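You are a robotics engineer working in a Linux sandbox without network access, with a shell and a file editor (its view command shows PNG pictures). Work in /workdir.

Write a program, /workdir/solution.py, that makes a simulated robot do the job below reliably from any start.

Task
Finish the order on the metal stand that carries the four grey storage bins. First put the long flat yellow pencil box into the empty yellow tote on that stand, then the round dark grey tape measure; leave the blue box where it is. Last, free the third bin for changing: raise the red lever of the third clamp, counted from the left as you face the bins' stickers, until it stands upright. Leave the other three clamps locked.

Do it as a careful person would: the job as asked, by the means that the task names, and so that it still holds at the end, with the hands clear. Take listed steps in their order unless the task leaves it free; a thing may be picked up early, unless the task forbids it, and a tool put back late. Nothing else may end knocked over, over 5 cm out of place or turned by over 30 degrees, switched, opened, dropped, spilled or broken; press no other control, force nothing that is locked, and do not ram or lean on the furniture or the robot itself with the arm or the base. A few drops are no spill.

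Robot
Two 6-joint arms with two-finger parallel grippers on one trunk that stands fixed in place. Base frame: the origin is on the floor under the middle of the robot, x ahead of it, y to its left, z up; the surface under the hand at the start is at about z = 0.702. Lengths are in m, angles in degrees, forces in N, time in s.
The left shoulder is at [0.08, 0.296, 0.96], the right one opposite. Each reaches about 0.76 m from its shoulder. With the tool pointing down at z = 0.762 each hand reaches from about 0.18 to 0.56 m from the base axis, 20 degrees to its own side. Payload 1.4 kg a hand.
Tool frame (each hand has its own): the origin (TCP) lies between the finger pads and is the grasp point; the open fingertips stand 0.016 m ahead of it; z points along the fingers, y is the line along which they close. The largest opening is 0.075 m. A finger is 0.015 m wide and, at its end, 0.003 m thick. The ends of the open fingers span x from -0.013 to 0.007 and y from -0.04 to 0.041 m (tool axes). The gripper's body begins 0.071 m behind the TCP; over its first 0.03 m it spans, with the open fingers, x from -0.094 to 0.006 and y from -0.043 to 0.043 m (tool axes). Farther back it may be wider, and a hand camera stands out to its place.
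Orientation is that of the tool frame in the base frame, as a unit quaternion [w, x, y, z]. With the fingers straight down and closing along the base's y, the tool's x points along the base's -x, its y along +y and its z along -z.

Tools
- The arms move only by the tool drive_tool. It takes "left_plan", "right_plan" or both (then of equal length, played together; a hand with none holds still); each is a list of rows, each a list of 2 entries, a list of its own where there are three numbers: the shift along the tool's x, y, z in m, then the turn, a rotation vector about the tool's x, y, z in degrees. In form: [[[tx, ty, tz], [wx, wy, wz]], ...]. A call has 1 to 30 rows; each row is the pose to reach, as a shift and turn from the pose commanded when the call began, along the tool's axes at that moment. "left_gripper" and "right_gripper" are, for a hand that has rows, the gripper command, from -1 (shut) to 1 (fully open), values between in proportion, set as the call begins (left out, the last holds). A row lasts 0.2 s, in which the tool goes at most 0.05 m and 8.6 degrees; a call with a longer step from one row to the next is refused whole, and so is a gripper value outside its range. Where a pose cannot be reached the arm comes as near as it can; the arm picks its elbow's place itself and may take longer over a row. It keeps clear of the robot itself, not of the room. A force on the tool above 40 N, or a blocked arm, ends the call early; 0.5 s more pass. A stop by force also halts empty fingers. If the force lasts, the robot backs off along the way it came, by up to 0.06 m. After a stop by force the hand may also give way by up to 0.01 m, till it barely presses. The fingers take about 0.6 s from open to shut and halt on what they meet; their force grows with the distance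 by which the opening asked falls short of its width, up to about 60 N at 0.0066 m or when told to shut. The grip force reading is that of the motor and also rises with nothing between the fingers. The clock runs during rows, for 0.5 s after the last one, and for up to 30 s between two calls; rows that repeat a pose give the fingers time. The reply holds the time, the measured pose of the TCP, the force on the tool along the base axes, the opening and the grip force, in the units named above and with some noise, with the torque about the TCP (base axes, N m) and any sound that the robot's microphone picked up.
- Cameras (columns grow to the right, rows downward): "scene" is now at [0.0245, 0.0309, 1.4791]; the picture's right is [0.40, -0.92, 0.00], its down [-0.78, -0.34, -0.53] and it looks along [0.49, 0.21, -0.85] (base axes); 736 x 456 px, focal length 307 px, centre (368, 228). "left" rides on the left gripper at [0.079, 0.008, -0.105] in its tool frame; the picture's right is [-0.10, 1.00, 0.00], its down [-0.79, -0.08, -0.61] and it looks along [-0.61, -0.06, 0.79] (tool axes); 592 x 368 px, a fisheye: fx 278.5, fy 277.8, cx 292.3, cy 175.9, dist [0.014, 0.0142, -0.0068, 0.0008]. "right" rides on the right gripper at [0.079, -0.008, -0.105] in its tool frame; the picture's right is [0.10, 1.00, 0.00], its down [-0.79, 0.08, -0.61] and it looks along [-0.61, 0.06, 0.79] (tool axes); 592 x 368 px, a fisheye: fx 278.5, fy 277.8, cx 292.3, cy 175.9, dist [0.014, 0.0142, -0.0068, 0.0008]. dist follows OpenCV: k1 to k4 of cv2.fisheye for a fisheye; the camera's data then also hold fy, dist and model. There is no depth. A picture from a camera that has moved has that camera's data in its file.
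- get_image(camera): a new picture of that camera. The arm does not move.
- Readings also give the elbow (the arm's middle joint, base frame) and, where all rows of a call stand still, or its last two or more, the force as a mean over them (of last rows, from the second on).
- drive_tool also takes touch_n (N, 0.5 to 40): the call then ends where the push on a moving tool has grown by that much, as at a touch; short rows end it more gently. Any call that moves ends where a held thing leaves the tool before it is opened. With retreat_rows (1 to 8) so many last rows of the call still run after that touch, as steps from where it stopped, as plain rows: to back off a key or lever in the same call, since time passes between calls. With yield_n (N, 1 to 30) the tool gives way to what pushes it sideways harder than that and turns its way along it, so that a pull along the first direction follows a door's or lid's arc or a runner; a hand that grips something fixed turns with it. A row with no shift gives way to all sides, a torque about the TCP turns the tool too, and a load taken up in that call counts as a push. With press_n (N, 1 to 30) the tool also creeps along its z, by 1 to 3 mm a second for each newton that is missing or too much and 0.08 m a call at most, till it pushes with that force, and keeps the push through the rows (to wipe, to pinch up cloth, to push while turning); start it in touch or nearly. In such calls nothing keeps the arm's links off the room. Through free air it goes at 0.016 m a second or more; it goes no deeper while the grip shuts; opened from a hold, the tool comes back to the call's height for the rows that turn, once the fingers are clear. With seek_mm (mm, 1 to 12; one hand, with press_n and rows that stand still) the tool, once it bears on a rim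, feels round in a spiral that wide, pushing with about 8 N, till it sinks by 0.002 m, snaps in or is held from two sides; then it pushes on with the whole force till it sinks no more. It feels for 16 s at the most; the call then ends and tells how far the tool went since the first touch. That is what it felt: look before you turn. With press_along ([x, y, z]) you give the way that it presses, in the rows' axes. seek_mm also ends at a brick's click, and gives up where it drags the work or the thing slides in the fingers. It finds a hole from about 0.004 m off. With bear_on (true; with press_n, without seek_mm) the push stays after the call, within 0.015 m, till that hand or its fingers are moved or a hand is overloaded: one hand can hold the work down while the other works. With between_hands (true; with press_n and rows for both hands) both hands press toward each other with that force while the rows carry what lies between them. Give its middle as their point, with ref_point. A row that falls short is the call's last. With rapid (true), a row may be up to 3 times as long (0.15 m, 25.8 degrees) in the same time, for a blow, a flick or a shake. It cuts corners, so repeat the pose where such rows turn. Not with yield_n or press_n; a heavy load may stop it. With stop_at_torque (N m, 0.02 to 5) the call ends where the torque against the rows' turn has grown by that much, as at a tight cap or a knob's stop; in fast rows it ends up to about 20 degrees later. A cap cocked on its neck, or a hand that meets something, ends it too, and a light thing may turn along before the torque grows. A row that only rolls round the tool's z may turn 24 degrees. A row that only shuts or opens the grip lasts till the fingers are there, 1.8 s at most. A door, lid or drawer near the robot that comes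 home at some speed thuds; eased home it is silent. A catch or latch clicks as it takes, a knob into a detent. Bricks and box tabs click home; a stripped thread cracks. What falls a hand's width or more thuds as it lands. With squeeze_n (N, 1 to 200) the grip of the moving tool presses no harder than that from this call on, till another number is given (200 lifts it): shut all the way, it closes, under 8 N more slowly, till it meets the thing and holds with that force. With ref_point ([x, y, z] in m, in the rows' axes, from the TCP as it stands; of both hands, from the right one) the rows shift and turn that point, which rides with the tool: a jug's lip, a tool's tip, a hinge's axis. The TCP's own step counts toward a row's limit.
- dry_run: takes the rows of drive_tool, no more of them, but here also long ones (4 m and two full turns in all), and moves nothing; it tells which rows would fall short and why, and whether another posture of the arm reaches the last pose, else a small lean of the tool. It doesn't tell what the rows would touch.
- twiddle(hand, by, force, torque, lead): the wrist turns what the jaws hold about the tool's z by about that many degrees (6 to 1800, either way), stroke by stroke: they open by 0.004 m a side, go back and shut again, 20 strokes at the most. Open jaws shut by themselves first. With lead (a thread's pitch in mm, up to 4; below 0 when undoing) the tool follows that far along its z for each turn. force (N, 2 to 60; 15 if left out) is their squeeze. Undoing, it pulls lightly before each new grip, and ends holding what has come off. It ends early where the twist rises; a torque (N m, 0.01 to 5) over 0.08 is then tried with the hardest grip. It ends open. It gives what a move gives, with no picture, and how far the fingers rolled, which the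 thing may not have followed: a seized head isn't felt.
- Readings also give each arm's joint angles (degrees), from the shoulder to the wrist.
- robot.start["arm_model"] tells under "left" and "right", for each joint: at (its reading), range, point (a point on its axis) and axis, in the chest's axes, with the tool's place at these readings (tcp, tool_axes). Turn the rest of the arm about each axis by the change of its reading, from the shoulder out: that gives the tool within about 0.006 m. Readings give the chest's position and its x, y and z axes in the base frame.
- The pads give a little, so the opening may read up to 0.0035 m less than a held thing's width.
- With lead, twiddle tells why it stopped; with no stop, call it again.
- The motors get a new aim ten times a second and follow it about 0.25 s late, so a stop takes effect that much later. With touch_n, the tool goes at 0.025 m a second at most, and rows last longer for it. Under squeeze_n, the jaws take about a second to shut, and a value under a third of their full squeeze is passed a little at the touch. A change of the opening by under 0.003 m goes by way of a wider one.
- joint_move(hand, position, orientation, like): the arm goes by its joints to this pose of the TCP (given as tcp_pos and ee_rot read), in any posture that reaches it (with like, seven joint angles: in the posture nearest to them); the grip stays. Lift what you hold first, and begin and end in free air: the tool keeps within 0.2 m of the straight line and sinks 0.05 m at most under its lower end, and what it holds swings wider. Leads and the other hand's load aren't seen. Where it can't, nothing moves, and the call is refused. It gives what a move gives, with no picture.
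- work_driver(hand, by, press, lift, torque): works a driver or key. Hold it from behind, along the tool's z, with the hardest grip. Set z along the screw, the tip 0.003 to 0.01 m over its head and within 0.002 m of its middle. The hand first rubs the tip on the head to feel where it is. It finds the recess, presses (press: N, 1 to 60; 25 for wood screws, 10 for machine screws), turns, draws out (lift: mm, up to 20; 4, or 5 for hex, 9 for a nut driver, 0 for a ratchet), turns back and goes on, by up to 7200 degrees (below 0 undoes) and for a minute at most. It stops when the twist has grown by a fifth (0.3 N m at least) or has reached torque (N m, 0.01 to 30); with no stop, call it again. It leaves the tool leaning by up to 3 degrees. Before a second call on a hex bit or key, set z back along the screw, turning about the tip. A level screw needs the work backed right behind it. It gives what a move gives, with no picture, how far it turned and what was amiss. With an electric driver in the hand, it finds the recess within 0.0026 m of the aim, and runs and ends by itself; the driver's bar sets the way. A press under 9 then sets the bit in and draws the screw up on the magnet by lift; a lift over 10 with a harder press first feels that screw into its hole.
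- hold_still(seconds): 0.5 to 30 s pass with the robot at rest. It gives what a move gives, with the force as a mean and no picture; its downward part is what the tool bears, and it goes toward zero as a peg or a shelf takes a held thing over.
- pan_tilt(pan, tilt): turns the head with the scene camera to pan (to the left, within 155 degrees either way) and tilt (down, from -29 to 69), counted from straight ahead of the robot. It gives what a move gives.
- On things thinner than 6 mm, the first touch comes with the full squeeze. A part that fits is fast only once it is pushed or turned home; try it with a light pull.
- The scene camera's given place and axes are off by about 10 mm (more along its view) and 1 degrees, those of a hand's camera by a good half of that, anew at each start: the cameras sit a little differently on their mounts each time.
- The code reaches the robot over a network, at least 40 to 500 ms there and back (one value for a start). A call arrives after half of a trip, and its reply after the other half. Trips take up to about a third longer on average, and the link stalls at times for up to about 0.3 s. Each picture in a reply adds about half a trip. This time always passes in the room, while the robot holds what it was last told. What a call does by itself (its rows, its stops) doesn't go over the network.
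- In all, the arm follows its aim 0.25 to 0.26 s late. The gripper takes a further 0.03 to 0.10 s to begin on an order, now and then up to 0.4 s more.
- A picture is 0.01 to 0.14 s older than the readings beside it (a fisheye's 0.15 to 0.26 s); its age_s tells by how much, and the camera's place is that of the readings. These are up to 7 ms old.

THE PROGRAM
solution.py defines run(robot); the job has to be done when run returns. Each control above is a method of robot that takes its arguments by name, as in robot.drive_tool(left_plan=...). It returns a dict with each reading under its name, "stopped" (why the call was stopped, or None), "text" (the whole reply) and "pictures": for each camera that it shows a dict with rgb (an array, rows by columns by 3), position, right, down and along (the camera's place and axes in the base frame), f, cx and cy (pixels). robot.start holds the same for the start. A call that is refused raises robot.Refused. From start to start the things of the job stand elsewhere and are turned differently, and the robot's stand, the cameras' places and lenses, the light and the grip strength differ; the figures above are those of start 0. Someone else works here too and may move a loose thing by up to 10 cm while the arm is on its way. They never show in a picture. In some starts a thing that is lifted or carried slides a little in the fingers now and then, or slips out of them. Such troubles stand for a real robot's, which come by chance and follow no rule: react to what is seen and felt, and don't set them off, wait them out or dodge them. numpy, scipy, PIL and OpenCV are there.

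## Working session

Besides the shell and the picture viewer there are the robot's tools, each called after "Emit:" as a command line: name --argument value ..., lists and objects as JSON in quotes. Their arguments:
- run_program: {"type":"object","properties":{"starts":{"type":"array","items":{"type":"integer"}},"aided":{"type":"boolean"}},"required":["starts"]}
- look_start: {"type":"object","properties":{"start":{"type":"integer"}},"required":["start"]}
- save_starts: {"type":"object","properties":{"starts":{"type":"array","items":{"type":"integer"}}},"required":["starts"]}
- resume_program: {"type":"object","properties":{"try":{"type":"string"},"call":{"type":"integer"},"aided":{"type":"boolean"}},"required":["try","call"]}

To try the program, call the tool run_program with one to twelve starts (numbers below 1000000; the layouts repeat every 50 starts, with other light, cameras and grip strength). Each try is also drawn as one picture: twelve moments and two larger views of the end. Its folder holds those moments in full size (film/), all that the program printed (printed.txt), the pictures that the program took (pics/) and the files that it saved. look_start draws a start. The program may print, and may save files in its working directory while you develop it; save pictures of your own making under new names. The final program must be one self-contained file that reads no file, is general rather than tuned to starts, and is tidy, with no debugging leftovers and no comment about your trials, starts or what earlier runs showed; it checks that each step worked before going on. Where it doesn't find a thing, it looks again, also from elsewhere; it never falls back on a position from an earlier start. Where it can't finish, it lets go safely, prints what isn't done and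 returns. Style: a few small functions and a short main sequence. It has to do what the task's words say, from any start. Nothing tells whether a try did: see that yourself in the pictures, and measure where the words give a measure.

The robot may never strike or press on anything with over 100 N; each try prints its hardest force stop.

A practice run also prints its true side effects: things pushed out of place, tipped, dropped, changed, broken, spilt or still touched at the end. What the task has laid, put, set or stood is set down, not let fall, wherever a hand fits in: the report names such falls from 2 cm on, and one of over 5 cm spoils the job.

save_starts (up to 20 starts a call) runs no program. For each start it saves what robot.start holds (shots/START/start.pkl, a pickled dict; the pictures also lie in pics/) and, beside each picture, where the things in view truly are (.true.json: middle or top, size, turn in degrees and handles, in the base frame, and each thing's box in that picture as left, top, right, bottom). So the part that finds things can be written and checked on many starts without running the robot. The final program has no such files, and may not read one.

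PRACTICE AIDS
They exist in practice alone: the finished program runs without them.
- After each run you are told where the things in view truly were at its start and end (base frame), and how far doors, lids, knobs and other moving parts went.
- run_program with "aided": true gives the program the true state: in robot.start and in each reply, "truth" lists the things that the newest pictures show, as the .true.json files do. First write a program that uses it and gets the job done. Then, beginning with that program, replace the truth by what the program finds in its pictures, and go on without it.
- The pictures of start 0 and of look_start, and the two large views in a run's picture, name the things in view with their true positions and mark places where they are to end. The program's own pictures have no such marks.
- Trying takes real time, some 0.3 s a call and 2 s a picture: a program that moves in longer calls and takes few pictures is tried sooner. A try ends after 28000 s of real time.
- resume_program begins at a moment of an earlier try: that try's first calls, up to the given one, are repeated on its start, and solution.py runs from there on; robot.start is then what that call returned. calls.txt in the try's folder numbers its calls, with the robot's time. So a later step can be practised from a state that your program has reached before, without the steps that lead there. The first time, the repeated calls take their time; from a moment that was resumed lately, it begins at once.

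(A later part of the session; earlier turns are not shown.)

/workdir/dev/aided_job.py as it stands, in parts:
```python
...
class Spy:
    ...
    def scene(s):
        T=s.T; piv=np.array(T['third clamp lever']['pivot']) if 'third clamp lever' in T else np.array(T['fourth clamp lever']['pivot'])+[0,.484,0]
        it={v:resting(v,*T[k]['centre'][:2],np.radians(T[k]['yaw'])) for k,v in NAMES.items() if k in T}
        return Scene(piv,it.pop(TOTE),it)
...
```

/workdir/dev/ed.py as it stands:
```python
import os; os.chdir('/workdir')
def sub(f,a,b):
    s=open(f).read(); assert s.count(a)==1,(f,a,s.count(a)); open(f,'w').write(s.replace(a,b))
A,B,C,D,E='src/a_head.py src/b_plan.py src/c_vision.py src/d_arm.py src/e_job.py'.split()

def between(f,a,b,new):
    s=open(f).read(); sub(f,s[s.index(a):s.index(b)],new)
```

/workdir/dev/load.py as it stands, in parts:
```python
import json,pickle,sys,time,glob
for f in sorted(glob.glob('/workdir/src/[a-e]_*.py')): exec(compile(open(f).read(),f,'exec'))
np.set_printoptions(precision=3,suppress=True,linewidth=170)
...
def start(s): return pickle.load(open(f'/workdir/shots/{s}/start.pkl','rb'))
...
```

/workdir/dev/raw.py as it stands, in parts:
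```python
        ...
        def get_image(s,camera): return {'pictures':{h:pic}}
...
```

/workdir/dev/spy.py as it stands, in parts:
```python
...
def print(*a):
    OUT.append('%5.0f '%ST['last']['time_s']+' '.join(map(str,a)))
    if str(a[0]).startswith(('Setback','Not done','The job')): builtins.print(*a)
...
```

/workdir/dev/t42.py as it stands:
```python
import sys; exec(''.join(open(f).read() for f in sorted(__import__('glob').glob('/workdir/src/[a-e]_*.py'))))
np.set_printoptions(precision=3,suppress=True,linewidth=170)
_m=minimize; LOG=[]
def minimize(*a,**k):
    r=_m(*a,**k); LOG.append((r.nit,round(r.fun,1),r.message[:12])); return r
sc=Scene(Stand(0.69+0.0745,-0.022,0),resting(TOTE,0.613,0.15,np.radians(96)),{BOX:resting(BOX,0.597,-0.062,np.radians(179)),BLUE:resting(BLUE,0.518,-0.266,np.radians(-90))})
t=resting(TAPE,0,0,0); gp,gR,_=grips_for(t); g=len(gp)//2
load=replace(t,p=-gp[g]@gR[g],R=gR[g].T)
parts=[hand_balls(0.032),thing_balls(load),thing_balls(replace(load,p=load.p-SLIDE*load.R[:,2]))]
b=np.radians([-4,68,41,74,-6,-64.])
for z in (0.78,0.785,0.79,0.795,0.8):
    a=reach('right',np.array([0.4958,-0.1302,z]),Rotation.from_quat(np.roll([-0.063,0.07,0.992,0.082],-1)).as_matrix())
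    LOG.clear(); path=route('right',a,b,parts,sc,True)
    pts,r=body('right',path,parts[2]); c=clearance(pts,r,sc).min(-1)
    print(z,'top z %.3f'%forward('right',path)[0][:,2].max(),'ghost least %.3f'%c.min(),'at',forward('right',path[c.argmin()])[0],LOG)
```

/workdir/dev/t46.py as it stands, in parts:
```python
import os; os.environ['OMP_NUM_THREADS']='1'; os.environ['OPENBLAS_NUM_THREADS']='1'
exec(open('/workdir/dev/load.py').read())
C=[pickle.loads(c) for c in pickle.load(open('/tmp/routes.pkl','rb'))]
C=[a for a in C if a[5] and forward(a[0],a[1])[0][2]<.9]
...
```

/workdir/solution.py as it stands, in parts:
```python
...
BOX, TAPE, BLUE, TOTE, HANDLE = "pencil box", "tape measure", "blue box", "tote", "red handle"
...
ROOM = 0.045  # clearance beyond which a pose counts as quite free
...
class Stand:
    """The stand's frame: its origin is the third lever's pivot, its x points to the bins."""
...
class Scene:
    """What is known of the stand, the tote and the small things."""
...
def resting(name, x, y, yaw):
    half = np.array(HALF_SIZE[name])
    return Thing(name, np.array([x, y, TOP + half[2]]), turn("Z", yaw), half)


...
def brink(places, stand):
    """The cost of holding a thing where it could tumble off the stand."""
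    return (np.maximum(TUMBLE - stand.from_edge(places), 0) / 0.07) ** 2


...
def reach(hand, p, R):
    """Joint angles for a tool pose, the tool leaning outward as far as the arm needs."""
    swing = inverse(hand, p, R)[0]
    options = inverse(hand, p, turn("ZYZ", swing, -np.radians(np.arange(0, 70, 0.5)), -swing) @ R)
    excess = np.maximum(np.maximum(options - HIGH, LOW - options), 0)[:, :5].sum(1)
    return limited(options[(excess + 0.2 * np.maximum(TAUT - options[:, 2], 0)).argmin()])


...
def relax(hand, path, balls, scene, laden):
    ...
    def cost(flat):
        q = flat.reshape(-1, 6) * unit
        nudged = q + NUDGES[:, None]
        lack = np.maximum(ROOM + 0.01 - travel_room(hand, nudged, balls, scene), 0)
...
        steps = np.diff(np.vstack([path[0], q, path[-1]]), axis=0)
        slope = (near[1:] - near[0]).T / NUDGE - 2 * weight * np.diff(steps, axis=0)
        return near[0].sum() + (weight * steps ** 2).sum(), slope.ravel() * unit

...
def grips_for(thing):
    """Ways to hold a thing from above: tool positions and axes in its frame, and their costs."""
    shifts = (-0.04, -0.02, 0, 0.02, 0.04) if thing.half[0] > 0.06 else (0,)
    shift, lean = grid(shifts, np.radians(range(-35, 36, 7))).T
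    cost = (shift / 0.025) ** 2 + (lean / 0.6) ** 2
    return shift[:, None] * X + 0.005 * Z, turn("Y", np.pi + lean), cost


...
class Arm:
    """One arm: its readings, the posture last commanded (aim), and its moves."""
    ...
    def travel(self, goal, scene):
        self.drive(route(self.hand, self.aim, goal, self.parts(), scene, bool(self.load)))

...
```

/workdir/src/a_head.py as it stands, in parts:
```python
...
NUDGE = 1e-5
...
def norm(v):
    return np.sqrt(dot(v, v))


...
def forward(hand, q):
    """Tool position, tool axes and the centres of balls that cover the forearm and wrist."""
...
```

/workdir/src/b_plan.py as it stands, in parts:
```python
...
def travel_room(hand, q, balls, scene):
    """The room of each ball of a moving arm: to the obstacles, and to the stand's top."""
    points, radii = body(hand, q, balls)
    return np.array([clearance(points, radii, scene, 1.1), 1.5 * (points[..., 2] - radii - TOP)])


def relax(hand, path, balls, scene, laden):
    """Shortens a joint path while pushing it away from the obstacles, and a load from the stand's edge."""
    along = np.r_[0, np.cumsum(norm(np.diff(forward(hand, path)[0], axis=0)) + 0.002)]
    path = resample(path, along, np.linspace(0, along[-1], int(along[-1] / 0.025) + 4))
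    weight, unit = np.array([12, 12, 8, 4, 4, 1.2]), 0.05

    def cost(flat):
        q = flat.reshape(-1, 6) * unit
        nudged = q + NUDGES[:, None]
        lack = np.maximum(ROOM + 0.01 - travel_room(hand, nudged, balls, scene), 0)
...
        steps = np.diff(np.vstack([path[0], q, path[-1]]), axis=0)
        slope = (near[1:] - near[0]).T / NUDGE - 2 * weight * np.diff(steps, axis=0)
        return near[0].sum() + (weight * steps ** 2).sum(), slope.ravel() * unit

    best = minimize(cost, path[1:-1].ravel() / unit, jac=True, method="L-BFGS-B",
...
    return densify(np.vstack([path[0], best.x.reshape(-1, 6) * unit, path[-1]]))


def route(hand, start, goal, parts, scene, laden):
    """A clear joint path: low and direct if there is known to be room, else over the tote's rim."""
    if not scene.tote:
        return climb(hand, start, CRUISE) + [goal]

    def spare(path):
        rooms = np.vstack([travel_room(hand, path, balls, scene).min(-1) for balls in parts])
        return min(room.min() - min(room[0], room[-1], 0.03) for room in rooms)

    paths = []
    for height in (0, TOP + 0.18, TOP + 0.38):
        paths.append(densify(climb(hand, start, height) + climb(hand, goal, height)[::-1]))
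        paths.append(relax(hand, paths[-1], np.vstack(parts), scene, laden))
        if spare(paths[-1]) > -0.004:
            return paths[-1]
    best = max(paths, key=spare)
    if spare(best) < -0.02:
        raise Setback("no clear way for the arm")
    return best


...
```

```bash
cd /workdir && cat > dev/t47.py <<'E'
import os; os.environ['OMP_NUM_THREADS']='1'; os.environ['OPENBLAS_NUM_THREADS']='1'
exec(open('/workdir/dev/load.py').read())
from multiprocessing import Pool
ALL=[pickle.loads(c) for c in pickle.load(open('/tmp/routes.pkl','rb'))]
C=[a for a in ALL if a[5] and forward(a[0],a[1])[0][2]<.9]
src=''.join(open(f).read() for f in sorted(glob.glob('/workdir/src/[a-e]_*.py'))); src=src[src.index('def relax'):src.index('def route')].replace('def relax','def _r')
def one(i):
    global relax
    a=C[i]; n=[]
    def relax(*b): n.append(1); return _r(*b)
    t=time.process_time(); path=route(*a); t=time.process_time()-t
    p=forward(a[0],path)[0]; mid=(norm(p-p[0])>.05)&(norm(p-p[-1])>.05)
    r=np.array([travel_room(a[0],path,b,a[4])[0].min(-1) for b in a[3]]).min(0)
    return p[:,2].max()-p[-1,2],r[mid].min(initial=.06),r.min()-min(r[0],r[-1],.05),t,len(n)
for k in map(float,sys.argv[1:]):
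    exec(src.replace('np.array([12, 12, 8, 4, 4, 1.2])','%f*np.array([12, 12, 8, 4, 4, 1.2])'%k))
    R=np.array(Pool(2).map(one,range(len(C))))
    print(k,np.bincount(R[:,4].astype(int))); print(np.percentile(R[:,:4],[0,5,25,50,75,95,100],axis=0).T,flush=True)
E
python dev/t47.py 1 4 10 25
```

```text
1.0 [  0 135   8  23]
[[ 0.023  0.039  0.048  0.061  0.075  0.109  0.309]
 [ 0.005  0.02   0.042  0.051  0.052  0.054  0.06 ]
 [-0.018 -0.003  0.     0.     0.     0.002  0.008]
 [ 0.134  0.232  0.396  0.51   0.64   2.392  2.704]]
4.0 [  0 142  14  10]
[[ 0.024  0.038  0.046  0.057  0.073  0.108  0.129]
 [ 0.005  0.023  0.046  0.049  0.05   0.053  0.06 ]
 [-0.01  -0.002  0.     0.     0.     0.001  0.008]
 [ 0.104  0.225  0.374  0.5    0.58   1.891  2.552]]
10.0 [  0 140  16  10]
[[ 0.023  0.037  0.044  0.056  0.07   0.108  0.309]
 [ 0.005  0.03   0.044  0.047  0.049  0.055  0.06 ]
 [-0.01  -0.003 -0.     0.     0.     0.     0.008]
 [ 0.096  0.183  0.367  0.49   0.576  1.898  2.686]]
25.0 [  0 147  18   1]
[[ 0.022  0.036  0.041  0.053  0.066  0.105  0.121]
 [ 0.005  0.035  0.041  0.044  0.046  0.06   0.06 ]
 [-0.009 -0.006 -0.002  0.     0.     0.     0.008]
 [ 0.07   0.163  0.356  0.475  0.552  0.973  2.563]]
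```

```bash
cd /workdir && python - <<'E'
exec(open('/workdir/dev/ed.py').read())
def where(s): return [f for f in (A,B,C,D,E) if s in open(f).read()][0]
def s(a,b): sub(where(a),a,b)
s('''        slope = (near[1:] - near[0]).T / NUDGE - 2 * weight * np.diff(steps, axis=0)
        return near[0].sum() + (weight * steps ** 2).sum(), slope.ravel() * unit
''','''        stretch = (steps ** 2 @ weight)[:, None]  # counts squared, lest one long step leap an obstacle
        slope = (near[1:] - near[0]).T / NUDGE - 4 * weight * np.diff(stretch * steps, axis=0)
        return near[0].sum() + (stretch ** 2).sum(), slope.ravel() * unit
''')
E
python dev/t47.py 6 12 24 40
```

```text
6.0 [  0 145  16   5]
[[ 0.023  0.038  0.046  0.06   0.074  0.111  0.309]
 [ 0.005  0.032  0.045  0.049  0.051  0.053  0.06 ]
 [-0.01  -0.001  0.     0.     0.     0.002  0.008]
 [ 0.086  0.183  0.327  0.452  0.526  1.063  2.41 ]]
12.0 [  0 158   7   1]
[[ 0.022  0.037  0.042  0.057  0.071  0.11   0.126]
 [-0.     0.035  0.043  0.047  0.049  0.059  0.06 ]
 [-0.007 -0.003 -0.     0.     0.     0.     0.008]
 [ 0.069  0.16   0.328  0.434  0.519  0.78   2.477]]
24.0 [  0 159   6   1]
[[ 0.021  0.034  0.038  0.051  0.064  0.102  0.118]
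 [ 0.005  0.03   0.039  0.042  0.045  0.06   0.06 ]
 [-0.013 -0.008 -0.003  0.     0.     0.     0.01 ]
 [ 0.064  0.118  0.304  0.412  0.479  0.681  2.563]]
40.0 [  0 155  11]
[[ 0.016  0.029  0.036  0.046  0.057  0.093  0.116]
 [ 0.004  0.025  0.033  0.037  0.041  0.06   0.06 ]
 [-0.021 -0.015 -0.008 -0.001  0.     0.     0.01 ]
 [ 0.056  0.115  0.312  0.432  0.504  0.777  1.249]]
```

```bash
cd /workdir && python - <<'E'
exec(open('/workdir/dev/ed.py').read())
def where(s): return [f for f in (A,B,C,D,E) if s in open(f).read()][0]
def s(a,b): sub(where(a),a,b)
s('np.array([12, 12, 8, 4, 4, 1.2])','np.array([140, 140, 100, 50, 50, 15])')
s('np.maximum(ROOM + 0.01 - travel_room','np.maximum(ROOM + 0.015 - travel_room')
s('''        near = ((lack / 0.03) ** 3).sum((0, -1)) + 0.15 * laden * brink(forward(hand, nudged)[0], scene.stand)
''','''        near = ((lack / 0.03) ** 3).sum((0, -1)) + 0.7 * laden * brink(forward(hand, nudged)[0], scene.stand)
''')
E
cat src/[a-e]_*.py > solution.py; awk 'length>112' solution.py; python dev/t47.py 1; python dev/t42.py; timeout 500 python dev/stress.py 0 36
```

```text
1.0 [  0 152  11   3]
[[ 0.026  0.04   0.047  0.062  0.077  0.114  0.138]
 [ 0.002  0.031  0.043  0.049  0.053  0.056  0.06 ]
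 [-0.01  -0.003  0.     0.     0.     0.004  0.008]
 [ 0.067  0.16   0.337  0.456  0.542  0.884  2.637]]
0.78 top z 0.885 ghost least 0.025 at [ 0.496 -0.13   0.78 ] [(120, np.float64(5.9), 'STOP: TOTAL ')]
0.785 top z 0.886 ghost least 0.024 at [ 0.496 -0.13   0.785] [(120, np.float64(5.1), 'STOP: TOTAL ')]
0.79 top z 0.887 ghost least 0.024 at [ 0.496 -0.13   0.79 ] [(120, np.float64(4.4), 'STOP: TOTAL ')]
0.795 top z 0.888 ghost least 0.024 at [ 0.496 -0.13   0.795] [(120, np.float64(3.9), 'STOP: TOTAL ')]
0.8 top z 0.889 ghost least 0.024 at [ 0.496 -0.13   0.8  ] [(120, np.float64(3.4), 'STOP: TOTAL ')]
36 ok of 36
0 ok tr0(0.17,-0.40) pr7(0.09,0.03) pl2 rim90 tr7(0.15,0.03) tl3 rim88 Lr14 0.029 back edge 0.099
1 ok pr6(0.19,-0.05) pl2 rim104 tl4 rim97 Lr13 0.02 back edge 0.076
2 ok tr1(0.15,-0.50) pr7(0.07,-0.02) pl3 rim95 tr11(0.09,-0.02) tl6 rim99 Lr14 0.02 back edge 0.09
3 ok pl6 rim98 tl2 rim95 Lr11 0.027 app edge 0.034
4 ok pr7 rim104 tl6 rim101 Lr15 0.017 app edge 0.114
5 ok pr5(0.13,0.08) pl2 rim99 tl4 rim101 Lr13 0.021 carry0.8p edge 0.117
6 ok pr9(0.13,-0.05) pl2 rim99 tl3 rim93 Lr13 0.014 carry0.8p edge 0.034
7 ok pr6(0.09,-0.07) pl3 rim96 tl1 rim97 Lr11 0.031 back edge 0.151
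8 ok pr8(0.07,-0.07) pl2 rim94 tr6(0.09,-0.02) tl1 rim63 Lr13 0.011 carry0.8p edge 0.09
9 ok pr9(0.19,-0.02) pl5 rim102 tl2 rim86 Lr11 0.017 carry0.8p edge 0.1
10 ok tr1(0.17,-0.50) pr8(0.11,-0.07) pl5 rim98 tr8(0.13,-0.07) tl4 rim98 Lr13 0.026 carry0.8t edge 0.127
11 ok pr6(0.13,0.05) pl2 rim98 tr6(0.11,0.05) tl1 rim95 Lr13 0.029 back edge 0.11
12 ok tr0(0.17,-0.40) pr8(0.13,0.00) pl4 rim101 tr7(0.13,-0.02) tl4 rim108 Lr14 0.026 carry0.8t edge 0.099
13 ok pr5(0.15,0.08) pl2 rim104 tl4 rim99 Lr13 0.021 carry0.8p edge 0.073
14 ok pr7(0.15,-0.12) pl3 rim100 tl1 rim95 Lr13 0.025 app edge 0.046
15 ok pr5(0.11,0.08) pl2 rim101 tl5 rim78 Lr13 0.029 back edge 0.109
16 ok pr15(0.09,-0.05) pl7 rim87 tr7(0.13,-0.07) tl4 rim99 Lr18 0.025 carry0.8t edge 0.129
17 ok pl5 rim103 tr6(0.09,0.03) tl1 rim92 Lr12 0.021 carry0.8p edge 0.023
18 ok pr9(0.13,0.00) pl4 rim105 tr8(0.11,0.00) tl4 rim105 Lr14 0.029 back edge 0.11
19 ok pl6 rim92 tr17(0.13,0.00) tl7 rim106 Lr14 0.015 carry0.8t edge 0.13
20 ok pr6(0.17,0.00) pl3 rim101 tl2 rim90 Lr13 0.004 carry0.8p edge 0.06
21 ok tr0(0.17,-0.42) pr10(0.13,-0.05) pl7 rim100 tr10(0.13,-0.05) tl7 rim103 Lr14 0.024 back edge 0.108
22 ok pr5(0.09,-0.02) pl2 rim82 tr7(0.07,-0.02) tl1 rim76 Lr13 0.024 app edge 0.07
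23 ok pr6(0.11,0.05) pl2 rim96 tl1 rim73 Lr14 0.029 back edge 0.052
24 ok pr4 rim93 tr6 rim87 Lr22 0.015 carry0.8t edge 0.086
25 ok pr6(0.07,0.10) pl2 rim92 tr6(0.09,0.03) tl1 rim84 Lr12 0.027 carry1.0p edge 0.09
26 ok tr0(0.17,-0.40) pr8(0.09,0.03) pl4 rim102 tr9(0.07,0.10) tl3 rim92 Lr14 0.026 carry0.8t edge 0.07
27 ok tr1(0.17,-0.40) pr7(0.13,-0.02) pl3 rim102 tr8(0.13,-0.05) tl4 rim103 Lr14 0.029 app edge 0.084
28 ok pr2 rim102 tr7 rim104 Lr11 0.018 carry1.0t edge 0.194
29 ok pr5(0.09,-0.02) pl2 rim93 tr5(0.13,-0.02) tl1 rim93 Lr11 0.029 back edge 0.13
30 ok pr9(0.13,0.05) pl4 rim100 tl2 rim91 Lr16 0.021 carry0.8p edge 0.13
31 ok pl5 rim105 tr8(0.11,-0.10) tl4 rim92 Lr18 0.026 app edge 0.11
32 ok pr8 rim95 tl1 rim107 Lr13 0.016 carry0.8p edge 0.098
33 ok pl3 rim111 tl1 rim68 Lr13 0.029 back edge 0.123
34 ok tr1(0.19,-0.35) pr8(0.09,-0.02) pl5 rim96 tr6(0.11,-0.05) tl2 rim101 Lr12 0.026 carry0.8p edge 0.059
35 ok tr2(0.17,-0.37) pr10(0.13,-0.10) pl5 rim101 tr10(0.13,-0.07) tl7 rim105 Lr16 0.006 carry0.8p edge 0.118
```

```bash
cd /workdir && cat src/[a-e]_*.py > solution.py && cat >> solution.py <<'E'

def run(robot):
    for c in ('left','right'): robot.start.setdefault('pictures',{})[c]=robot.get_image(camera=c)['pictures'][c]
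    robot.start.update({k:v for k,v in robot.hold_still(seconds=0.5).items() if k!='pictures'})
    arm=Arm(robot,'right')
    sc=Scene(Stand(0.69+0.0745,-0.022,0),resting(TOTE,0.613,0.15,np.radians(96)),{BOX:resting(BOX,0.597,-0.062,np.radians(179)),BLUE:resting(BLUE,0.518,-0.266,np.radians(-90))})
    t=resting(TAPE,0,0,0); gp,gR,_=grips_for(t); g=len(gp)//2
    arm.load=replace(t,p=-gp[g]@gR[g],R=gR[g].T)
    arm.aim=reach('right',arm.p+0.005*Z,arm.R)
    arm.travel(np.radians([-4,68,41,74,-6,-64.]),sc)
    print([(t['name'],t['centre'],t['yaw']) for t in robot.get_image(camera='right')['truth'] if t['name'] in ('tape measure','stationery box')])
E
```

```text
(no output)
```

Emit:
resume_program --try "079_start485" --call 33 --aided true

```text
start 485: the program ran to its end; ended at 58 s after 5 calls; force stops 0; side effects: tape measure is still touched; picture: runs/089_start485/film.png
truly, at the start (base frame, m): pencil box middle [0.599, -0.062, 0.714], turned 179.0 degrees; spare tote middle [0.617, 0.15, 0.822], turned 96.0 degrees; tape measure middle [0.488, -0.138, 0.735], turned 167.0 degrees; third clamp lever middle [0.69, -0.022, 0.743], turned to -0.0 degrees (shut 0.0, open 100.0); stationery box middle [0.52, -0.267, 0.724], turned -90.0 degrees; fourth clamp lever middle [0.69, -0.506, 0.743], turned to -0.0 degrees (shut 0.0, open 100.0)
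truly, at the end (base frame, m): pencil box middle [0.599, -0.062, 0.714], turned 179.0 degrees; spare tote middle [0.617, 0.15, 0.822], turned 96.0 degrees; tape measure middle [0.531, -0.384, 0.765], turned -123.0 degrees; third clamp lever middle [0.69, -0.022, 0.743], turned to -0.0 degrees (shut 0.0, open 100.0); stationery box middle [0.52, -0.267, 0.724], turned -90.0 degrees; fourth clamp lever middle [0.69, -0.506, 0.743], turned to -0.0 degrees (shut 0.0, open 100.0); fourth clamp plunger middle [0.797, -0.506, 0.73], slid to 0.0004 (shut -0.001, open 0.024); fourth clamp tip middle [0.841, -0.506, 0.73], slid to 0.002 (shut 0.0, open 0.005)
truly, parts that move: third clamp lever turns from 0 (shut) to 100 (open) degrees: -0 at the start, -0 to -0 on the way, -0 at the end; fourth clamp lever turns from 0 (shut) to 100 (open) degrees: -0 at the start, -0 to -0 on the way, -0 at the end; third clamp tip slides from 0 (shut) to 5 (open) mm: 2 at the start, 2 to 2 on the way, 2 at the end; fourth clamp plunger slides from -1 (shut) to 24 (open) mm: 0.4 at the start, 0.4 to 0.4 on the way, 0.4 at the end; fourth clamp tip slides from 0 (shut) to 5 (open) mm: 2 at the start, 2 to 2 on the way, 2 at the end
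[('tape measure', [0.531, -0.384, 0.765], -123.0), ('stationery box', [0.52, -0.267, 0.724], -90.0)]
```

```bash
cd /workdir && cat src/[a-e]_*.py > solution.py && cp solution.py dev/solution_090.py && diff dev/solution_079.py solution.py
```

```text
252c252
< def clearance(points, radii, scene):
---
> def clearance(points, radii, scene, leeway=2.0):
255c255
<     Room to low things, which are passed slowly, counts double.
---
>     Room to low things counts leeway times, since a slow hand may come closer to them.
266c266
<     return np.minimum(np.min([tote, bins, plate], 0) - radii, 2 * (np.min(low, 0) - radii))
---
>     return np.minimum(np.min([tote, bins, plate], 0) - radii, leeway * (np.min(low, 0) - radii))
342a343
>     """The room of each ball of a moving arm: to the obstacles, and to the stand's top."""
344c345
<     return np.minimum(clearance(points, radii, scene), 1.5 * (points[..., 2] - radii - TOP))
---
>     return np.array([clearance(points, radii, scene, 1.1), 1.5 * (points[..., 2] - radii - TOP)])
351c352
<     weight, unit = np.array([12, 12, 8, 4, 4, 1.2]), 0.05
---
>     weight, unit = np.array([140, 140, 100, 50, 50, 15]), 0.05
356,357c357,358
<         lack = np.maximum(ROOM + 0.01 - travel_room(hand, nudged, balls, scene), 0)
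<         near = ((lack / 0.03) ** 3).sum(-1) + 0.15 * laden * brink(forward(hand, nudged)[0], scene.stand)
---
>         lack = np.maximum(ROOM + 0.015 - travel_room(hand, nudged, balls, scene), 0)
>         near = ((lack / 0.03) ** 3).sum((0, -1)) + 0.7 * laden * brink(forward(hand, nudged)[0], scene.stand)
359,360c360,362
<         slope = (near[1:] - near[0]).T / NUDGE - 2 * weight * np.diff(steps, axis=0)
<         return near[0].sum() + (weight * steps ** 2).sum(), slope.ravel() * unit
---
>         stretch = (steps ** 2 @ weight)[:, None]  # counts squared, lest one long step leap an obstacle
>         slope = (near[1:] - near[0]).T / NUDGE - 4 * weight * np.diff(stretch * steps, axis=0)
>         return near[0].sum() + (stretch ** 2).sum(), slope.ravel() * unit
363c365
<                     bounds=list(zip(LOW / unit, HIGH / unit)) * (len(path) - 2), options={"maxiter": 60})
---
>                     bounds=list(zip(LOW / unit, HIGH / unit)) * (len(path) - 2), options={"maxiter": 120})
373c375
<         rooms = [travel_room(hand, path, balls, scene).min(-1) for balls in parts]
---
>         rooms = np.vstack([travel_room(hand, path, balls, scene).min(-1) for balls in parts])
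1001c1003
<     def settle(self, goal, within=0.0015):
---
>     def settle(self, goal, within=0.0015, rounds=4):
1004c1006
<         for _ in range(4):
---
>         for _ in range(rounds):
1007c1009
<             self.drive(limited(goal + np.clip(self.aim - self.q, -0.03, 0.03)), 0.015)
---
>             self.drive(limited(goal + np.clip(self.aim - self.q, -0.03, 0.03)), 0.011)
1215c1217
<     if arm.settle(posture(seen, 0), 0.004)[2] > 0.01:
---
>     if arm.settle(posture(seen, 0), 0.004, rounds=2)[2] > 0.01:
```

Emit:
run_program --starts '[502,510,516,520,526,535,538,541,547,519]'

```text
start 502: the program ran to its end; ended at 376 s after 235 calls; force stops 0; side effects: none; picture: runs/090_start502/film.png
truly, at the start (base frame, m): pencil box middle [0.615, -0.345, 0.714], turned 162.0 degrees; spare tote middle [0.536, 0.115, 0.822], turned 37.0 degrees; tape measure middle [0.495, -0.181, 0.735], turned 75.0 degrees; third clamp lever middle [0.69, -0.122, 0.743], turned to -0.0 degrees (shut 0.0, open 100.0); stationery box middle [0.52, -0.494, 0.724], turned -90.0 degrees; second clamp lever middle [0.69, 0.354, 0.743], turned to -0.0 degrees (shut 0.0, open 100.0); fourth clamp lever middle [0.69, -0.606, 0.743], turned to -0.0 degrees (shut 0.0, open 100.0); second clamp plunger middle [0.797, 0.354, 0.73], slid to 0.0004 (shut -0.001, open 0.024)
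truly, at the end (base frame, m): pencil box middle [0.545, 0.102, 0.718], turned -41.0 degrees; spare tote middle [0.536, 0.115, 0.822], turned 37.0 degrees; tape measure middle [0.556, 0.009, 0.739], turned 120.0 degrees; third clamp lever middle [0.773, -0.122, 0.788], turned to 99.1 degrees (shut 0.0, open 100.0)
truly, parts that move: third clamp lever turns from 0 (shut) to 100 (open) degrees: -0 at the start, -0 to 99.1 on the way, 99.1 at the end; second clamp lever turns from 0 (shut) to 100 (open) degrees: -0 at the start, -0 to -0 on the way, -0 at the end; fourth clamp lever turns from 0 (shut) to 100 (open) degrees: -0 at the start, -0 to -0 on the way, -0 at the end; second clamp plunger slides from -1 (shut) to 24 (open) mm: 0.4 at the start, 0.4 to 0.4 on the way, 0.4 at the end; third clamp plunger slides from -1 (shut) to 24 (open) mm: 0.4 at the start, 0.4 to 21.7 on the way, 21.7 at the end; third clamp tip slides from 0 (shut) to 5 (open) mm: 2 at the start, -0 to 2 on the way, -0 at the end; fourth clamp tip slides from 0 (shut) to 5 (open) mm: 2 at the start, 2 to 2 on the way, 2 at the end; fourth clamp plunger slides from -1 (shut) to 24 (open) mm: 0.4 at the start, 0.4 to 0.4 on the way, 0.4 at the end
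Setback: the tape measure does not show where it was set down
The job is done.

start 510: the program ran to its end; ended at 543 s after 255 calls; force stops 0; side effects: none; picture: runs/090_start510/film.png
truly, at the start (base frame, m): pencil box middle [0.494, -0.314, 0.714], turned 23.0 degrees; spare tote middle [0.562, 0.13, 0.822], turned -13.0 degrees; tape measure middle [0.447, -0.157, 0.735], turned -14.0 degrees; third clamp lever middle [0.64, -0.072, 0.743], turned to -0.0 degrees (shut 0.0, open 100.0); stationery box middle [0.47, -0.464, 0.724], turned -90.0 degrees; second clamp lever middle [0.64, 0.404, 0.743], turned to -0.0 degrees (shut 0.0, open 100.0); fourth clamp lever middle [0.64, -0.556, 0.743], turned to -0.0 degrees (shut 0.0, open 100.0)
truly, at the end (base frame, m): pencil box middle [0.569, 0.118, 0.718], turned -84.0 degrees; spare tote middle [0.564, 0.133, 0.822], turned -11.0 degrees; tape measure middle [0.51, 0.041, 0.739], turned 81.0 degrees; third clamp lever middle [0.721, -0.072, 0.788], turned to 97.2 degrees (shut 0.0, open 100.0); stationery box middle [0.47, -0.464, 0.724], turned -90.0 degrees
truly, parts that move: third clamp lever turns from 0 (shut) to 100 (open) degrees: -0 at the start, -0 to 97.2 on the way, 97.2 at the end; second clamp lever turns from 0 (shut) to 100 (open) degrees: -0 at the start, -0 to -0 on the way, -0 at the end; fourth clamp lever turns from 0 (shut) to 100 (open) degrees: -0 at the start, -0 to -0 on the way, -0 at the end; third clamp plunger slides from -1 (shut) to 24 (open) mm: 0.4 at the start, 0.4 to 20.8 on the way, 20.8 at the end; third clamp tip slides from 0 (shut) to 5 (open) mm: 2 at the start, 0 to 2 on the way, 0 at the end; second clamp plunger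 slides from -1 (shut) to 24 (open) mm: 0.4 at the start, 0.4 to 0.4 on the way, 0.4 at the end; second clamp tip slides from 0 (shut) to 5 (open) mm: 2 at the start, 2 to 2 on the way, 2 at the end; fourth clamp plunger slides from -1 (shut) to 24 (open) mm: 0.4 at the start, 0.4 to 0.4 on the way, 0.4 at the end
The job is done.

start 516: the program ran to its end; ended at 353 s after 211 calls; force stops 0; side effects: none; picture: runs/090_start516/film.png
truly, at the start (base frame, m): pencil box middle [0.631, -0.158, 0.714], turned -80.0 degrees; spare tote middle [0.627, 0.17, 0.822], turned -175.0 degrees; tape measure middle [0.499, -0.264, 0.735], turned 125.0 degrees; third clamp lever middle [0.69, -0.022, 0.743], turned to -0.0 degrees (shut 0.0, open 100.0); stationery box middle [0.52, -0.395, 0.724], turned -90.0 degrees; fourth clamp lever middle [0.69, -0.506, 0.743], turned to -0.0 degrees (shut 0.0, open 100.0)
truly, at the end (base frame, m): pencil box middle [0.622, 0.199, 0.718], turned 126.0 degrees; spare tote middle [0.627, 0.17, 0.822], turned -175.0 degrees; tape measure middle [0.605, 0.117, 0.739], turned 111.0 degrees; third clamp lever middle [0.773, -0.022, 0.787], turned to 99.3 degrees (shut 0.0, open 100.0)
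truly, parts that move: third clamp lever turns from 0 (shut) to 100 (open) degrees: -0 at the start, -0 to 99.3 on the way, 99.3 at the end; fourth clamp lever turns from 0 (shut) to 100 (open) degrees: -0 at the start, -0 to -0 on the way, -0 at the end; third clamp tip slides from 0 (shut) to 5 (open) mm: 2 at the start, -0 to 2 on the way, -0 at the end; fourth clamp plunger slides from -1 (shut) to 24 (open) mm: 0.4 at the start, 0.4 to 0.4 on the way, 0.4 at the end; fourth clamp tip slides from 0 (shut) to 5 (open) mm: 2 at the start, 2 to 2 on the way, 2 at the end; third clamp plunger slides from -1 (shut) to 24 (open) mm: 0.4 at the start, 0.4 to 21.8 on the way, 21.8 at the end; second clamp lever turns from 0 (shut) to 100 (open) degrees: -0 at the start, -0 to -0 on the way, -0 at the end
Setback: the fingers did not get round the pencil box
The job is done.

start 520: the program ran to its end; ended at 716 s after 313 calls; force stops 0; side effects: none; picture: runs/090_start520/film.png
truly, at the start (base frame, m): pencil box middle [0.582, -0.12, 0.714], turned 86.0 degrees; spare tote middle [0.584, 0.323, 0.822], turned 80.0 degrees; tape measure middle [0.38, 0.057, 0.735], turned -139.0 degrees; third clamp lever middle [0.64, -0.022, 0.743], turned to -0.0 degrees (shut 0.0, open 100.0); stationery box middle [0.47, -0.246, 0.724], turned -90.0 degrees; fourth clamp lever middle [0.64, -0.506, 0.743], turned to -0.0 degrees (shut 0.0, open 100.0); fourth clamp plunger middle [0.747, -0.506, 0.73], slid to 0.0004 (shut -0.001, open 0.024); third clamp plunger middle [0.747, -0.022, 0.73], slid to 0.0004 (shut -0.001, open 0.024)
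truly, at the end (base frame, m): pencil box middle [0.593, 0.298, 0.718], turned -173.0 degrees; spare tote middle [0.584, 0.323, 0.822], turned 80.0 degrees; tape measure middle [0.485, 0.385, 0.739], turned -53.0 degrees; third clamp lever middle [0.723, -0.022, 0.787], turned to 99.3 degrees (shut 0.0, open 100.0)
truly, parts that move: third clamp lever turns from 0 (shut) to 100 (open) degrees: -0 at the start, -0 to 99.3 on the way, 99.3 at the end; fourth clamp lever turns from 0 (shut) to 100 (open) degrees: -0 at the start, -0 to -0 on the way, -0 at the end; fourth clamp plunger slides from -1 (shut) to 24 (open) mm: 0.4 at the start, 0.4 to 0.4 on the way, 0.4 at the end; third clamp plunger slides from -1 (shut) to 24 (open) mm: 0.4 at the start, 0.4 to 21.8 on the way, 21.8 at the end; third clamp tip slides from 0 (shut) to 5 (open) mm: 2 at the start, -0 to 2 on the way, -0 at the end; fourth clamp tip slides from 0 (shut) to 5 (open) mm: 2 at the start, 2 to 2 on the way, 2 at the end; second clamp lever turns from 0 (shut) to 100 (open) degrees: -0 at the start, -0 to -0 on the way, -0 at the end; second clamp plunger slides from -1 (shut) to 24 (open) mm: 0.4 at the start, 0.4 to 0.4 on the way, 0.4 at the end
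Setback: the pencil box slipped out of the fingers
Setback: the pencil box slipped out of the fingers
Setback: the left arm fell short
Setback: the tape measure does not lie as it was seen
Setback: no good grip on the tape measure
Setback: the tape measure does not lie as it was seen
The job is done.

start 526: the program ran to its end; ended at 398 s after 220 calls; force stops 0; side effects: none; picture: runs/090_start526/film.png
truly, at the start (base frame, m): pencil box middle [0.608, -0.222, 0.714], turned 156.0 degrees; spare tote middle [0.594, 0.139, 0.822], turned 35.0 degrees; tape measure middle [0.466, -0.153, 0.735], turned -64.0 degrees; third clamp lever middle [0.69, -0.122, 0.743], turned to -0.0 degrees (shut 0.0, open 100.0); stationery box middle [0.52, -0.38, 0.724], turned -90.0 degrees; second clamp lever middle [0.69, 0.354, 0.743], turned to -0.0 degrees (shut 0.0, open 100.0); fourth clamp lever middle [0.69, -0.606, 0.743], turned to -0.0 degrees (shut 0.0, open 100.0)
truly, at the end (base frame, m): pencil box middle [0.607, 0.117, 0.718], turned -43.0 degrees; spare tote middle [0.594, 0.139, 0.822], turned 35.0 degrees; tape measure middle [0.575, 0.244, 0.739], turned -104.0 degrees; third clamp lever middle [0.773, -0.122, 0.787], turned to 99.2 degrees (shut 0.0, open 100.0)
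truly, parts that move: third clamp lever turns from 0 (shut) to 100 (open) degrees: -0 at the start, -0 to 99.2 on the way, 99.2 at the end; second clamp lever turns from 0 (shut) to 100 (open) degrees: -0 at the start, -0 to -0 on the way, -0 at the end; fourth clamp lever turns from 0 (shut) to 100 (open) degrees: -0 at the start, -0 to -0 on the way, -0 at the end; third clamp plunger slides from -1 (shut) to 24 (open) mm: 0.4 at the start, 0.4 to 21.8 on the way, 21.8 at the end; third clamp tip slides from 0 (shut) to 5 (open) mm: 2 at the start, -0 to 2 on the way, -0 at the end; fourth clamp plunger slides from -1 (shut) to 24 (open) mm: 0.4 at the start, 0.4 to 0.4 on the way, 0.4 at the end; fourth clamp tip slides from 0 (shut) to 5 (open) mm: 2 at the start, 2 to 2 on the way, 2 at the end
The job is done.

start 535: the program ran to its end; ended at 444 s after 250 calls; force stops 0; side effects: none; picture: runs/090_start535/film.png
truly, at the start (base frame, m): pencil box middle [0.599, -0.062, 0.714], turned 179.0 degrees; spare tote middle [0.617, 0.15, 0.822], turned 96.0 degrees; tape measure middle [0.488, -0.138, 0.735], turned 167.0 degrees; third clamp lever middle [0.69, -0.022, 0.743], turned to -0.0 degrees (shut 0.0, open 100.0); stationery box middle [0.52, -0.267, 0.724], turned -90.0 degrees; fourth clamp lever middle [0.69, -0.506, 0.743], turned to -0.0 degrees (shut 0.0, open 100.0)
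truly, at the end (base frame, m): pencil box middle [0.633, 0.171, 0.718], turned 169.0 degrees; spare tote middle [0.617, 0.15, 0.822], turned 96.0 degrees; tape measure middle [0.599, 0.101, 0.739], turned 142.0 degrees; third clamp lever middle [0.773, -0.022, 0.787], turned to 99.2 degrees (shut 0.0, open 100.0)
truly, parts that move: third clamp lever turns from 0 (shut) to 100 (open) degrees: -0 at the start, -0 to 99.2 on the way, 99.2 at the end; fourth clamp lever turns from 0 (shut) to 100 (open) degrees: -0 at the start, -0 to -0 on the way, -0 at the end; third clamp plunger slides from -1 (shut) to 24 (open) mm: 0.4 at the start, 0.4 to 21.8 on the way, 21.8 at the end; third clamp tip slides from 0 (shut) to 5 (open) mm: 2 at the start, -0 to 2 on the way, -0 at the end; fourth clamp plunger slides from -1 (shut) to 24 (open) mm: 0.4 at the start, 0.4 to 0.4 on the way, 0.4 at the end; fourth clamp tip slides from 0 (shut) to 5 (open) mm: 2 at the start, 2 to 2 on the way, 2 at the end; second clamp lever turns from 0 (shut) to 100 (open) degrees: -0 at the start, -0 to -0 on the way, -0 at the end; second clamp plunger slides from -1 (shut) to 24 (open) mm: 0.4 at the start, 0.4 to 0.4 on the way, 0.4 at the end
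Setback: the tape measure slipped out of the fingers
The job is done.

start 538: the program ran to its end; ended at 297 s after 185 calls; force stops 0; side effects: none; picture: runs/090_start538/film.png
truly, at the start (base frame, m): pencil box middle [0.573, -0.133, 0.714], turned 93.0 degrees; spare tote middle [0.52, 0.254, 0.822], turned -90.0 degrees; tape measure middle [0.529, 0.065, 0.735], turned -63.0 degrees; third clamp lever middle [0.64, -0.072, 0.743], turned to -0.0 degrees (shut 0.0, open 100.0); stationery box middle [0.47, -0.276, 0.724], turned -90.0 degrees; fourth clamp lever middle [0.64, -0.556, 0.743], turned to -0.0 degrees (shut 0.0, open 100.0); third clamp plunger middle [0.747, -0.072, 0.73], slid to 0.0004 (shut -0.001, open 0.024)
truly, at the end (base frame, m): pencil box middle [0.541, 0.239, 0.718], turned 14.0 degrees; spare tote middle [0.52, 0.256, 0.822], turned -90.0 degrees; tape measure middle [0.445, 0.286, 0.739], turned -18.0 degrees; third clamp lever middle [0.723, -0.072, 0.788], turned to 99.1 degrees (shut 0.0, open 100.0)
truly, parts that move: third clamp lever turns from 0 (shut) to 100 (open) degrees: -0 at the start, -0 to 99.1 on the way, 99.1 at the end; fourth clamp lever turns from 0 (shut) to 100 (open) degrees: -0 at the start, -0 to -0 on the way, -0 at the end; third clamp plunger slides from -1 (shut) to 24 (open) mm: 0.4 at the start, 0.4 to 21.7 on the way, 21.7 at the end; third clamp tip slides from 0 (shut) to 5 (open) mm: 2 at the start, -0 to 2 on the way, -0 at the end; fourth clamp plunger slides from -1 (shut) to 24 (open) mm: 0.4 at the start, 0.4 to 0.4 on the way, 0.4 at the end; fourth clamp tip slides from 0 (shut) to 5 (open) mm: 2 at the start, 2 to 2 on the way, 2 at the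 end
The job is done.

start 541: the program ran to its end; ended at 212 s after 113 calls; force stops 0; side effects: none; picture: runs/090_start541/film.png
truly, at the start (base frame, m): pencil box middle [0.397, -0.218, 0.714], turned -156.0 degrees; spare tote middle [0.471, 0.105, 0.822], turned -81.0 degrees; tape measure middle [0.377, -0.101, 0.735], turned 58.0 degrees; third clamp lever middle [0.59, -0.072, 0.743], turned to -0.0 degrees (shut 0.0, open 100.0); stationery box middle [0.372, -0.37, 0.724], turned -90.0 degrees; second clamp lever middle [0.59, 0.404, 0.743], turned to -0.0 degrees (shut 0.0, open 100.0); fourth clamp lever middle [0.59, -0.556, 0.743], turned to -0.0 degrees (shut 0.0, open 100.0); second clamp plunger middle [0.697, 0.404, 0.73], slid to 0.0004 (shut -0.001, open 0.024); second clamp tip middle [0.741, 0.404, 0.73], slid to 0.002 (shut 0.0, open 0.005); third clamp plunger middle [0.697, -0.072, 0.73], slid to 0.0004 (shut -0.001, open 0.024); fourth clamp plunger middle [0.697, -0.556, 0.73], slid to 0.0004 (shut -0.001, open 0.024); third clamp tip middle [0.741, -0.072, 0.73], slid to 0.002 (shut 0.0, open 0.005)
truly, at the end (base frame, m): pencil box middle [0.49, 0.121, 0.718], turned 174.0 degrees; spare tote middle [0.471, 0.105, 0.822], turned -81.0 degrees; tape measure middle [0.422, 0.047, 0.739], turned -124.0 degrees; third clamp lever middle [0.673, -0.072, 0.788], turned to 99.1 degrees (shut 0.0, open 100.0)
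truly, parts that move: third clamp lever turns from 0 (shut) to 100 (open) degrees: -0 at the start, -0 to 99.1 on the way, 99.1 at the end; second clamp lever turns from 0 (shut) to 100 (open) degrees: -0 at the start, -0 to -0 on the way, -0 at the end; fourth clamp lever turns from 0 (shut) to 100 (open) degrees: -0 at the start, -0 to -0 on the way, -0 at the end; second clamp plunger slides from -1 (shut) to 24 (open) mm: 0.4 at the start, 0.4 to 0.4 on the way, 0.4 at the end; second clamp tip slides from 0 (shut) to 5 (open) mm: 2 at the start, 2 to 2 on the way, 2 at the end; third clamp plunger slides from -1 (shut) to 24 (open) mm: 0.4 at the start, 0.4 to 21.7 on the way, 21.7 at the end; fourth clamp plunger slides from -1 (shut) to 24 (open) mm: 0.4 at the start, 0.4 to 0.4 on the way, 0.4 at the end; third clamp tip slides from 0 (shut) to 5 (open) mm: 2 at the start, -0 to 2 on the way, -0 at the end
The job is done.

start 547: the program ran to its end; ended at 278 s after 149 calls; force stops 0; side effects: none; picture: runs/090_start547/film.png
truly, at the start (base frame, m): pencil box middle [0.611, -0.267, 0.714], turned 174.0 degrees; spare tote middle [0.51, 0.21, 0.822], turned 179.0 degrees; tape measure middle [0.525, -0.152, 0.735], turned -102.0 degrees; third clamp lever middle [0.69, -0.022, 0.743], turned to -0.0 degrees (shut 0.0, open 100.0); stationery box middle [0.52, -0.395, 0.724], turned -90.0 degrees
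truly, at the end (base frame, m): pencil box middle [0.496, 0.186, 0.718], turned -75.0 degrees; spare tote middle [0.51, 0.21, 0.822], turned 179.0 degrees; tape measure middle [0.54, 0.285, 0.739], turned 59.0 degrees; third clamp lever middle [0.773, -0.022, 0.787], turned to 99.3 degrees (shut 0.0, open 100.0)
truly, parts that move: third clamp lever turns from 0 (shut) to 100 (open) degrees: -0 at the start, -0 to 99.3 on the way, 99.3 at the end; fourth clamp lever turns from 0 (shut) to 100 (open) degrees: -0 at the start, -0 to -0 on the way, -0 at the end; fourth clamp plunger slides from -1 (shut) to 24 (open) mm: 0.4 at the start, 0.4 to 0.4 on the way, 0.4 at the end; third clamp plunger slides from -1 (shut) to 24 (open) mm: 0.4 at the start, 0.4 to 21.8 on the way, 21.8 at the end; fourth clamp tip slides from 0 (shut) to 5 (open) mm: 2 at the start, 2 to 2 on the way, 2 at the end; third clamp tip slides from 0 (shut) to 5 (open) mm: 2 at the start, -0 to 2 on the way, -0 at the end
The job is done.

start 519: the program ran to its end; ended at 254 s after 161 calls; force stops 0; side effects: none; picture: runs/090_start519/film.png
truly, at the start (base frame, m): pencil box middle [0.461, -0.089, 0.714], turned -122.0 degrees; spare tote middle [0.589, 0.165, 0.822], turned 93.0 degrees; tape measure middle [0.625, -0.027, 0.735], turned 138.0 degrees; third clamp lever middle [0.69, -0.072, 0.743], turned to -0.0 degrees (shut 0.0, open 100.0); stationery box middle [0.52, -0.279, 0.724], turned -90.0 degrees; second clamp lever middle [0.69, 0.404, 0.743], turned to -0.0 degrees (shut 0.0, open 100.0); second clamp plunger middle [0.797, 0.404, 0.73], slid to 0.0004 (shut -0.001, open 0.024); second clamp tip middle [0.841, 0.404, 0.73], slid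 to 0.002 (shut 0.0, open 0.005); fourth clamp lever middle [0.69, -0.556, 0.743], turned to -0.0 degrees (shut 0.0, open 100.0)
truly, at the end (base frame, m): pencil box middle [0.589, 0.179, 0.718], turned 168.0 degrees; spare tote middle [0.589, 0.164, 0.822], turned 94.0 degrees; tape measure middle [0.511, 0.111, 0.739], turned 62.0 degrees; third clamp lever middle [0.773, -0.072, 0.788], turned to 99.1 degrees (shut 0.0, open 100.0)
truly, parts that move: third clamp lever turns from 0 (shut) to 100 (open) degrees: -0 at the start, -0 to 99.1 on the way, 99.1 at the end; second clamp lever turns from 0 (shut) to 100 (open) degrees: -0 at the start, -0 to -0 on the way, -0 at the end; second clamp plunger slides from -1 (shut) to 24 (open) mm: 0.4 at the start, 0.4 to 0.4 on the way, 0.4 at the end; second clamp tip slides from 0 (shut) to 5 (open) mm: 2 at the start, 2 to 2 on the way, 2 at the end; fourth clamp lever turns from 0 (shut) to 100 (open) degrees: -0 at the start, -0 to -0 on the way, -0 at the end; third clamp tip slides from 0 (shut) to 5 (open) mm: 2 at the start, -0 to 2 on the way, -0 at the end; third clamp plunger slides from -1 (shut) to 24 (open) mm: 0.4 at the start, 0.4 to 21.7 on the way, 21.7 at the end
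The job is done.
```

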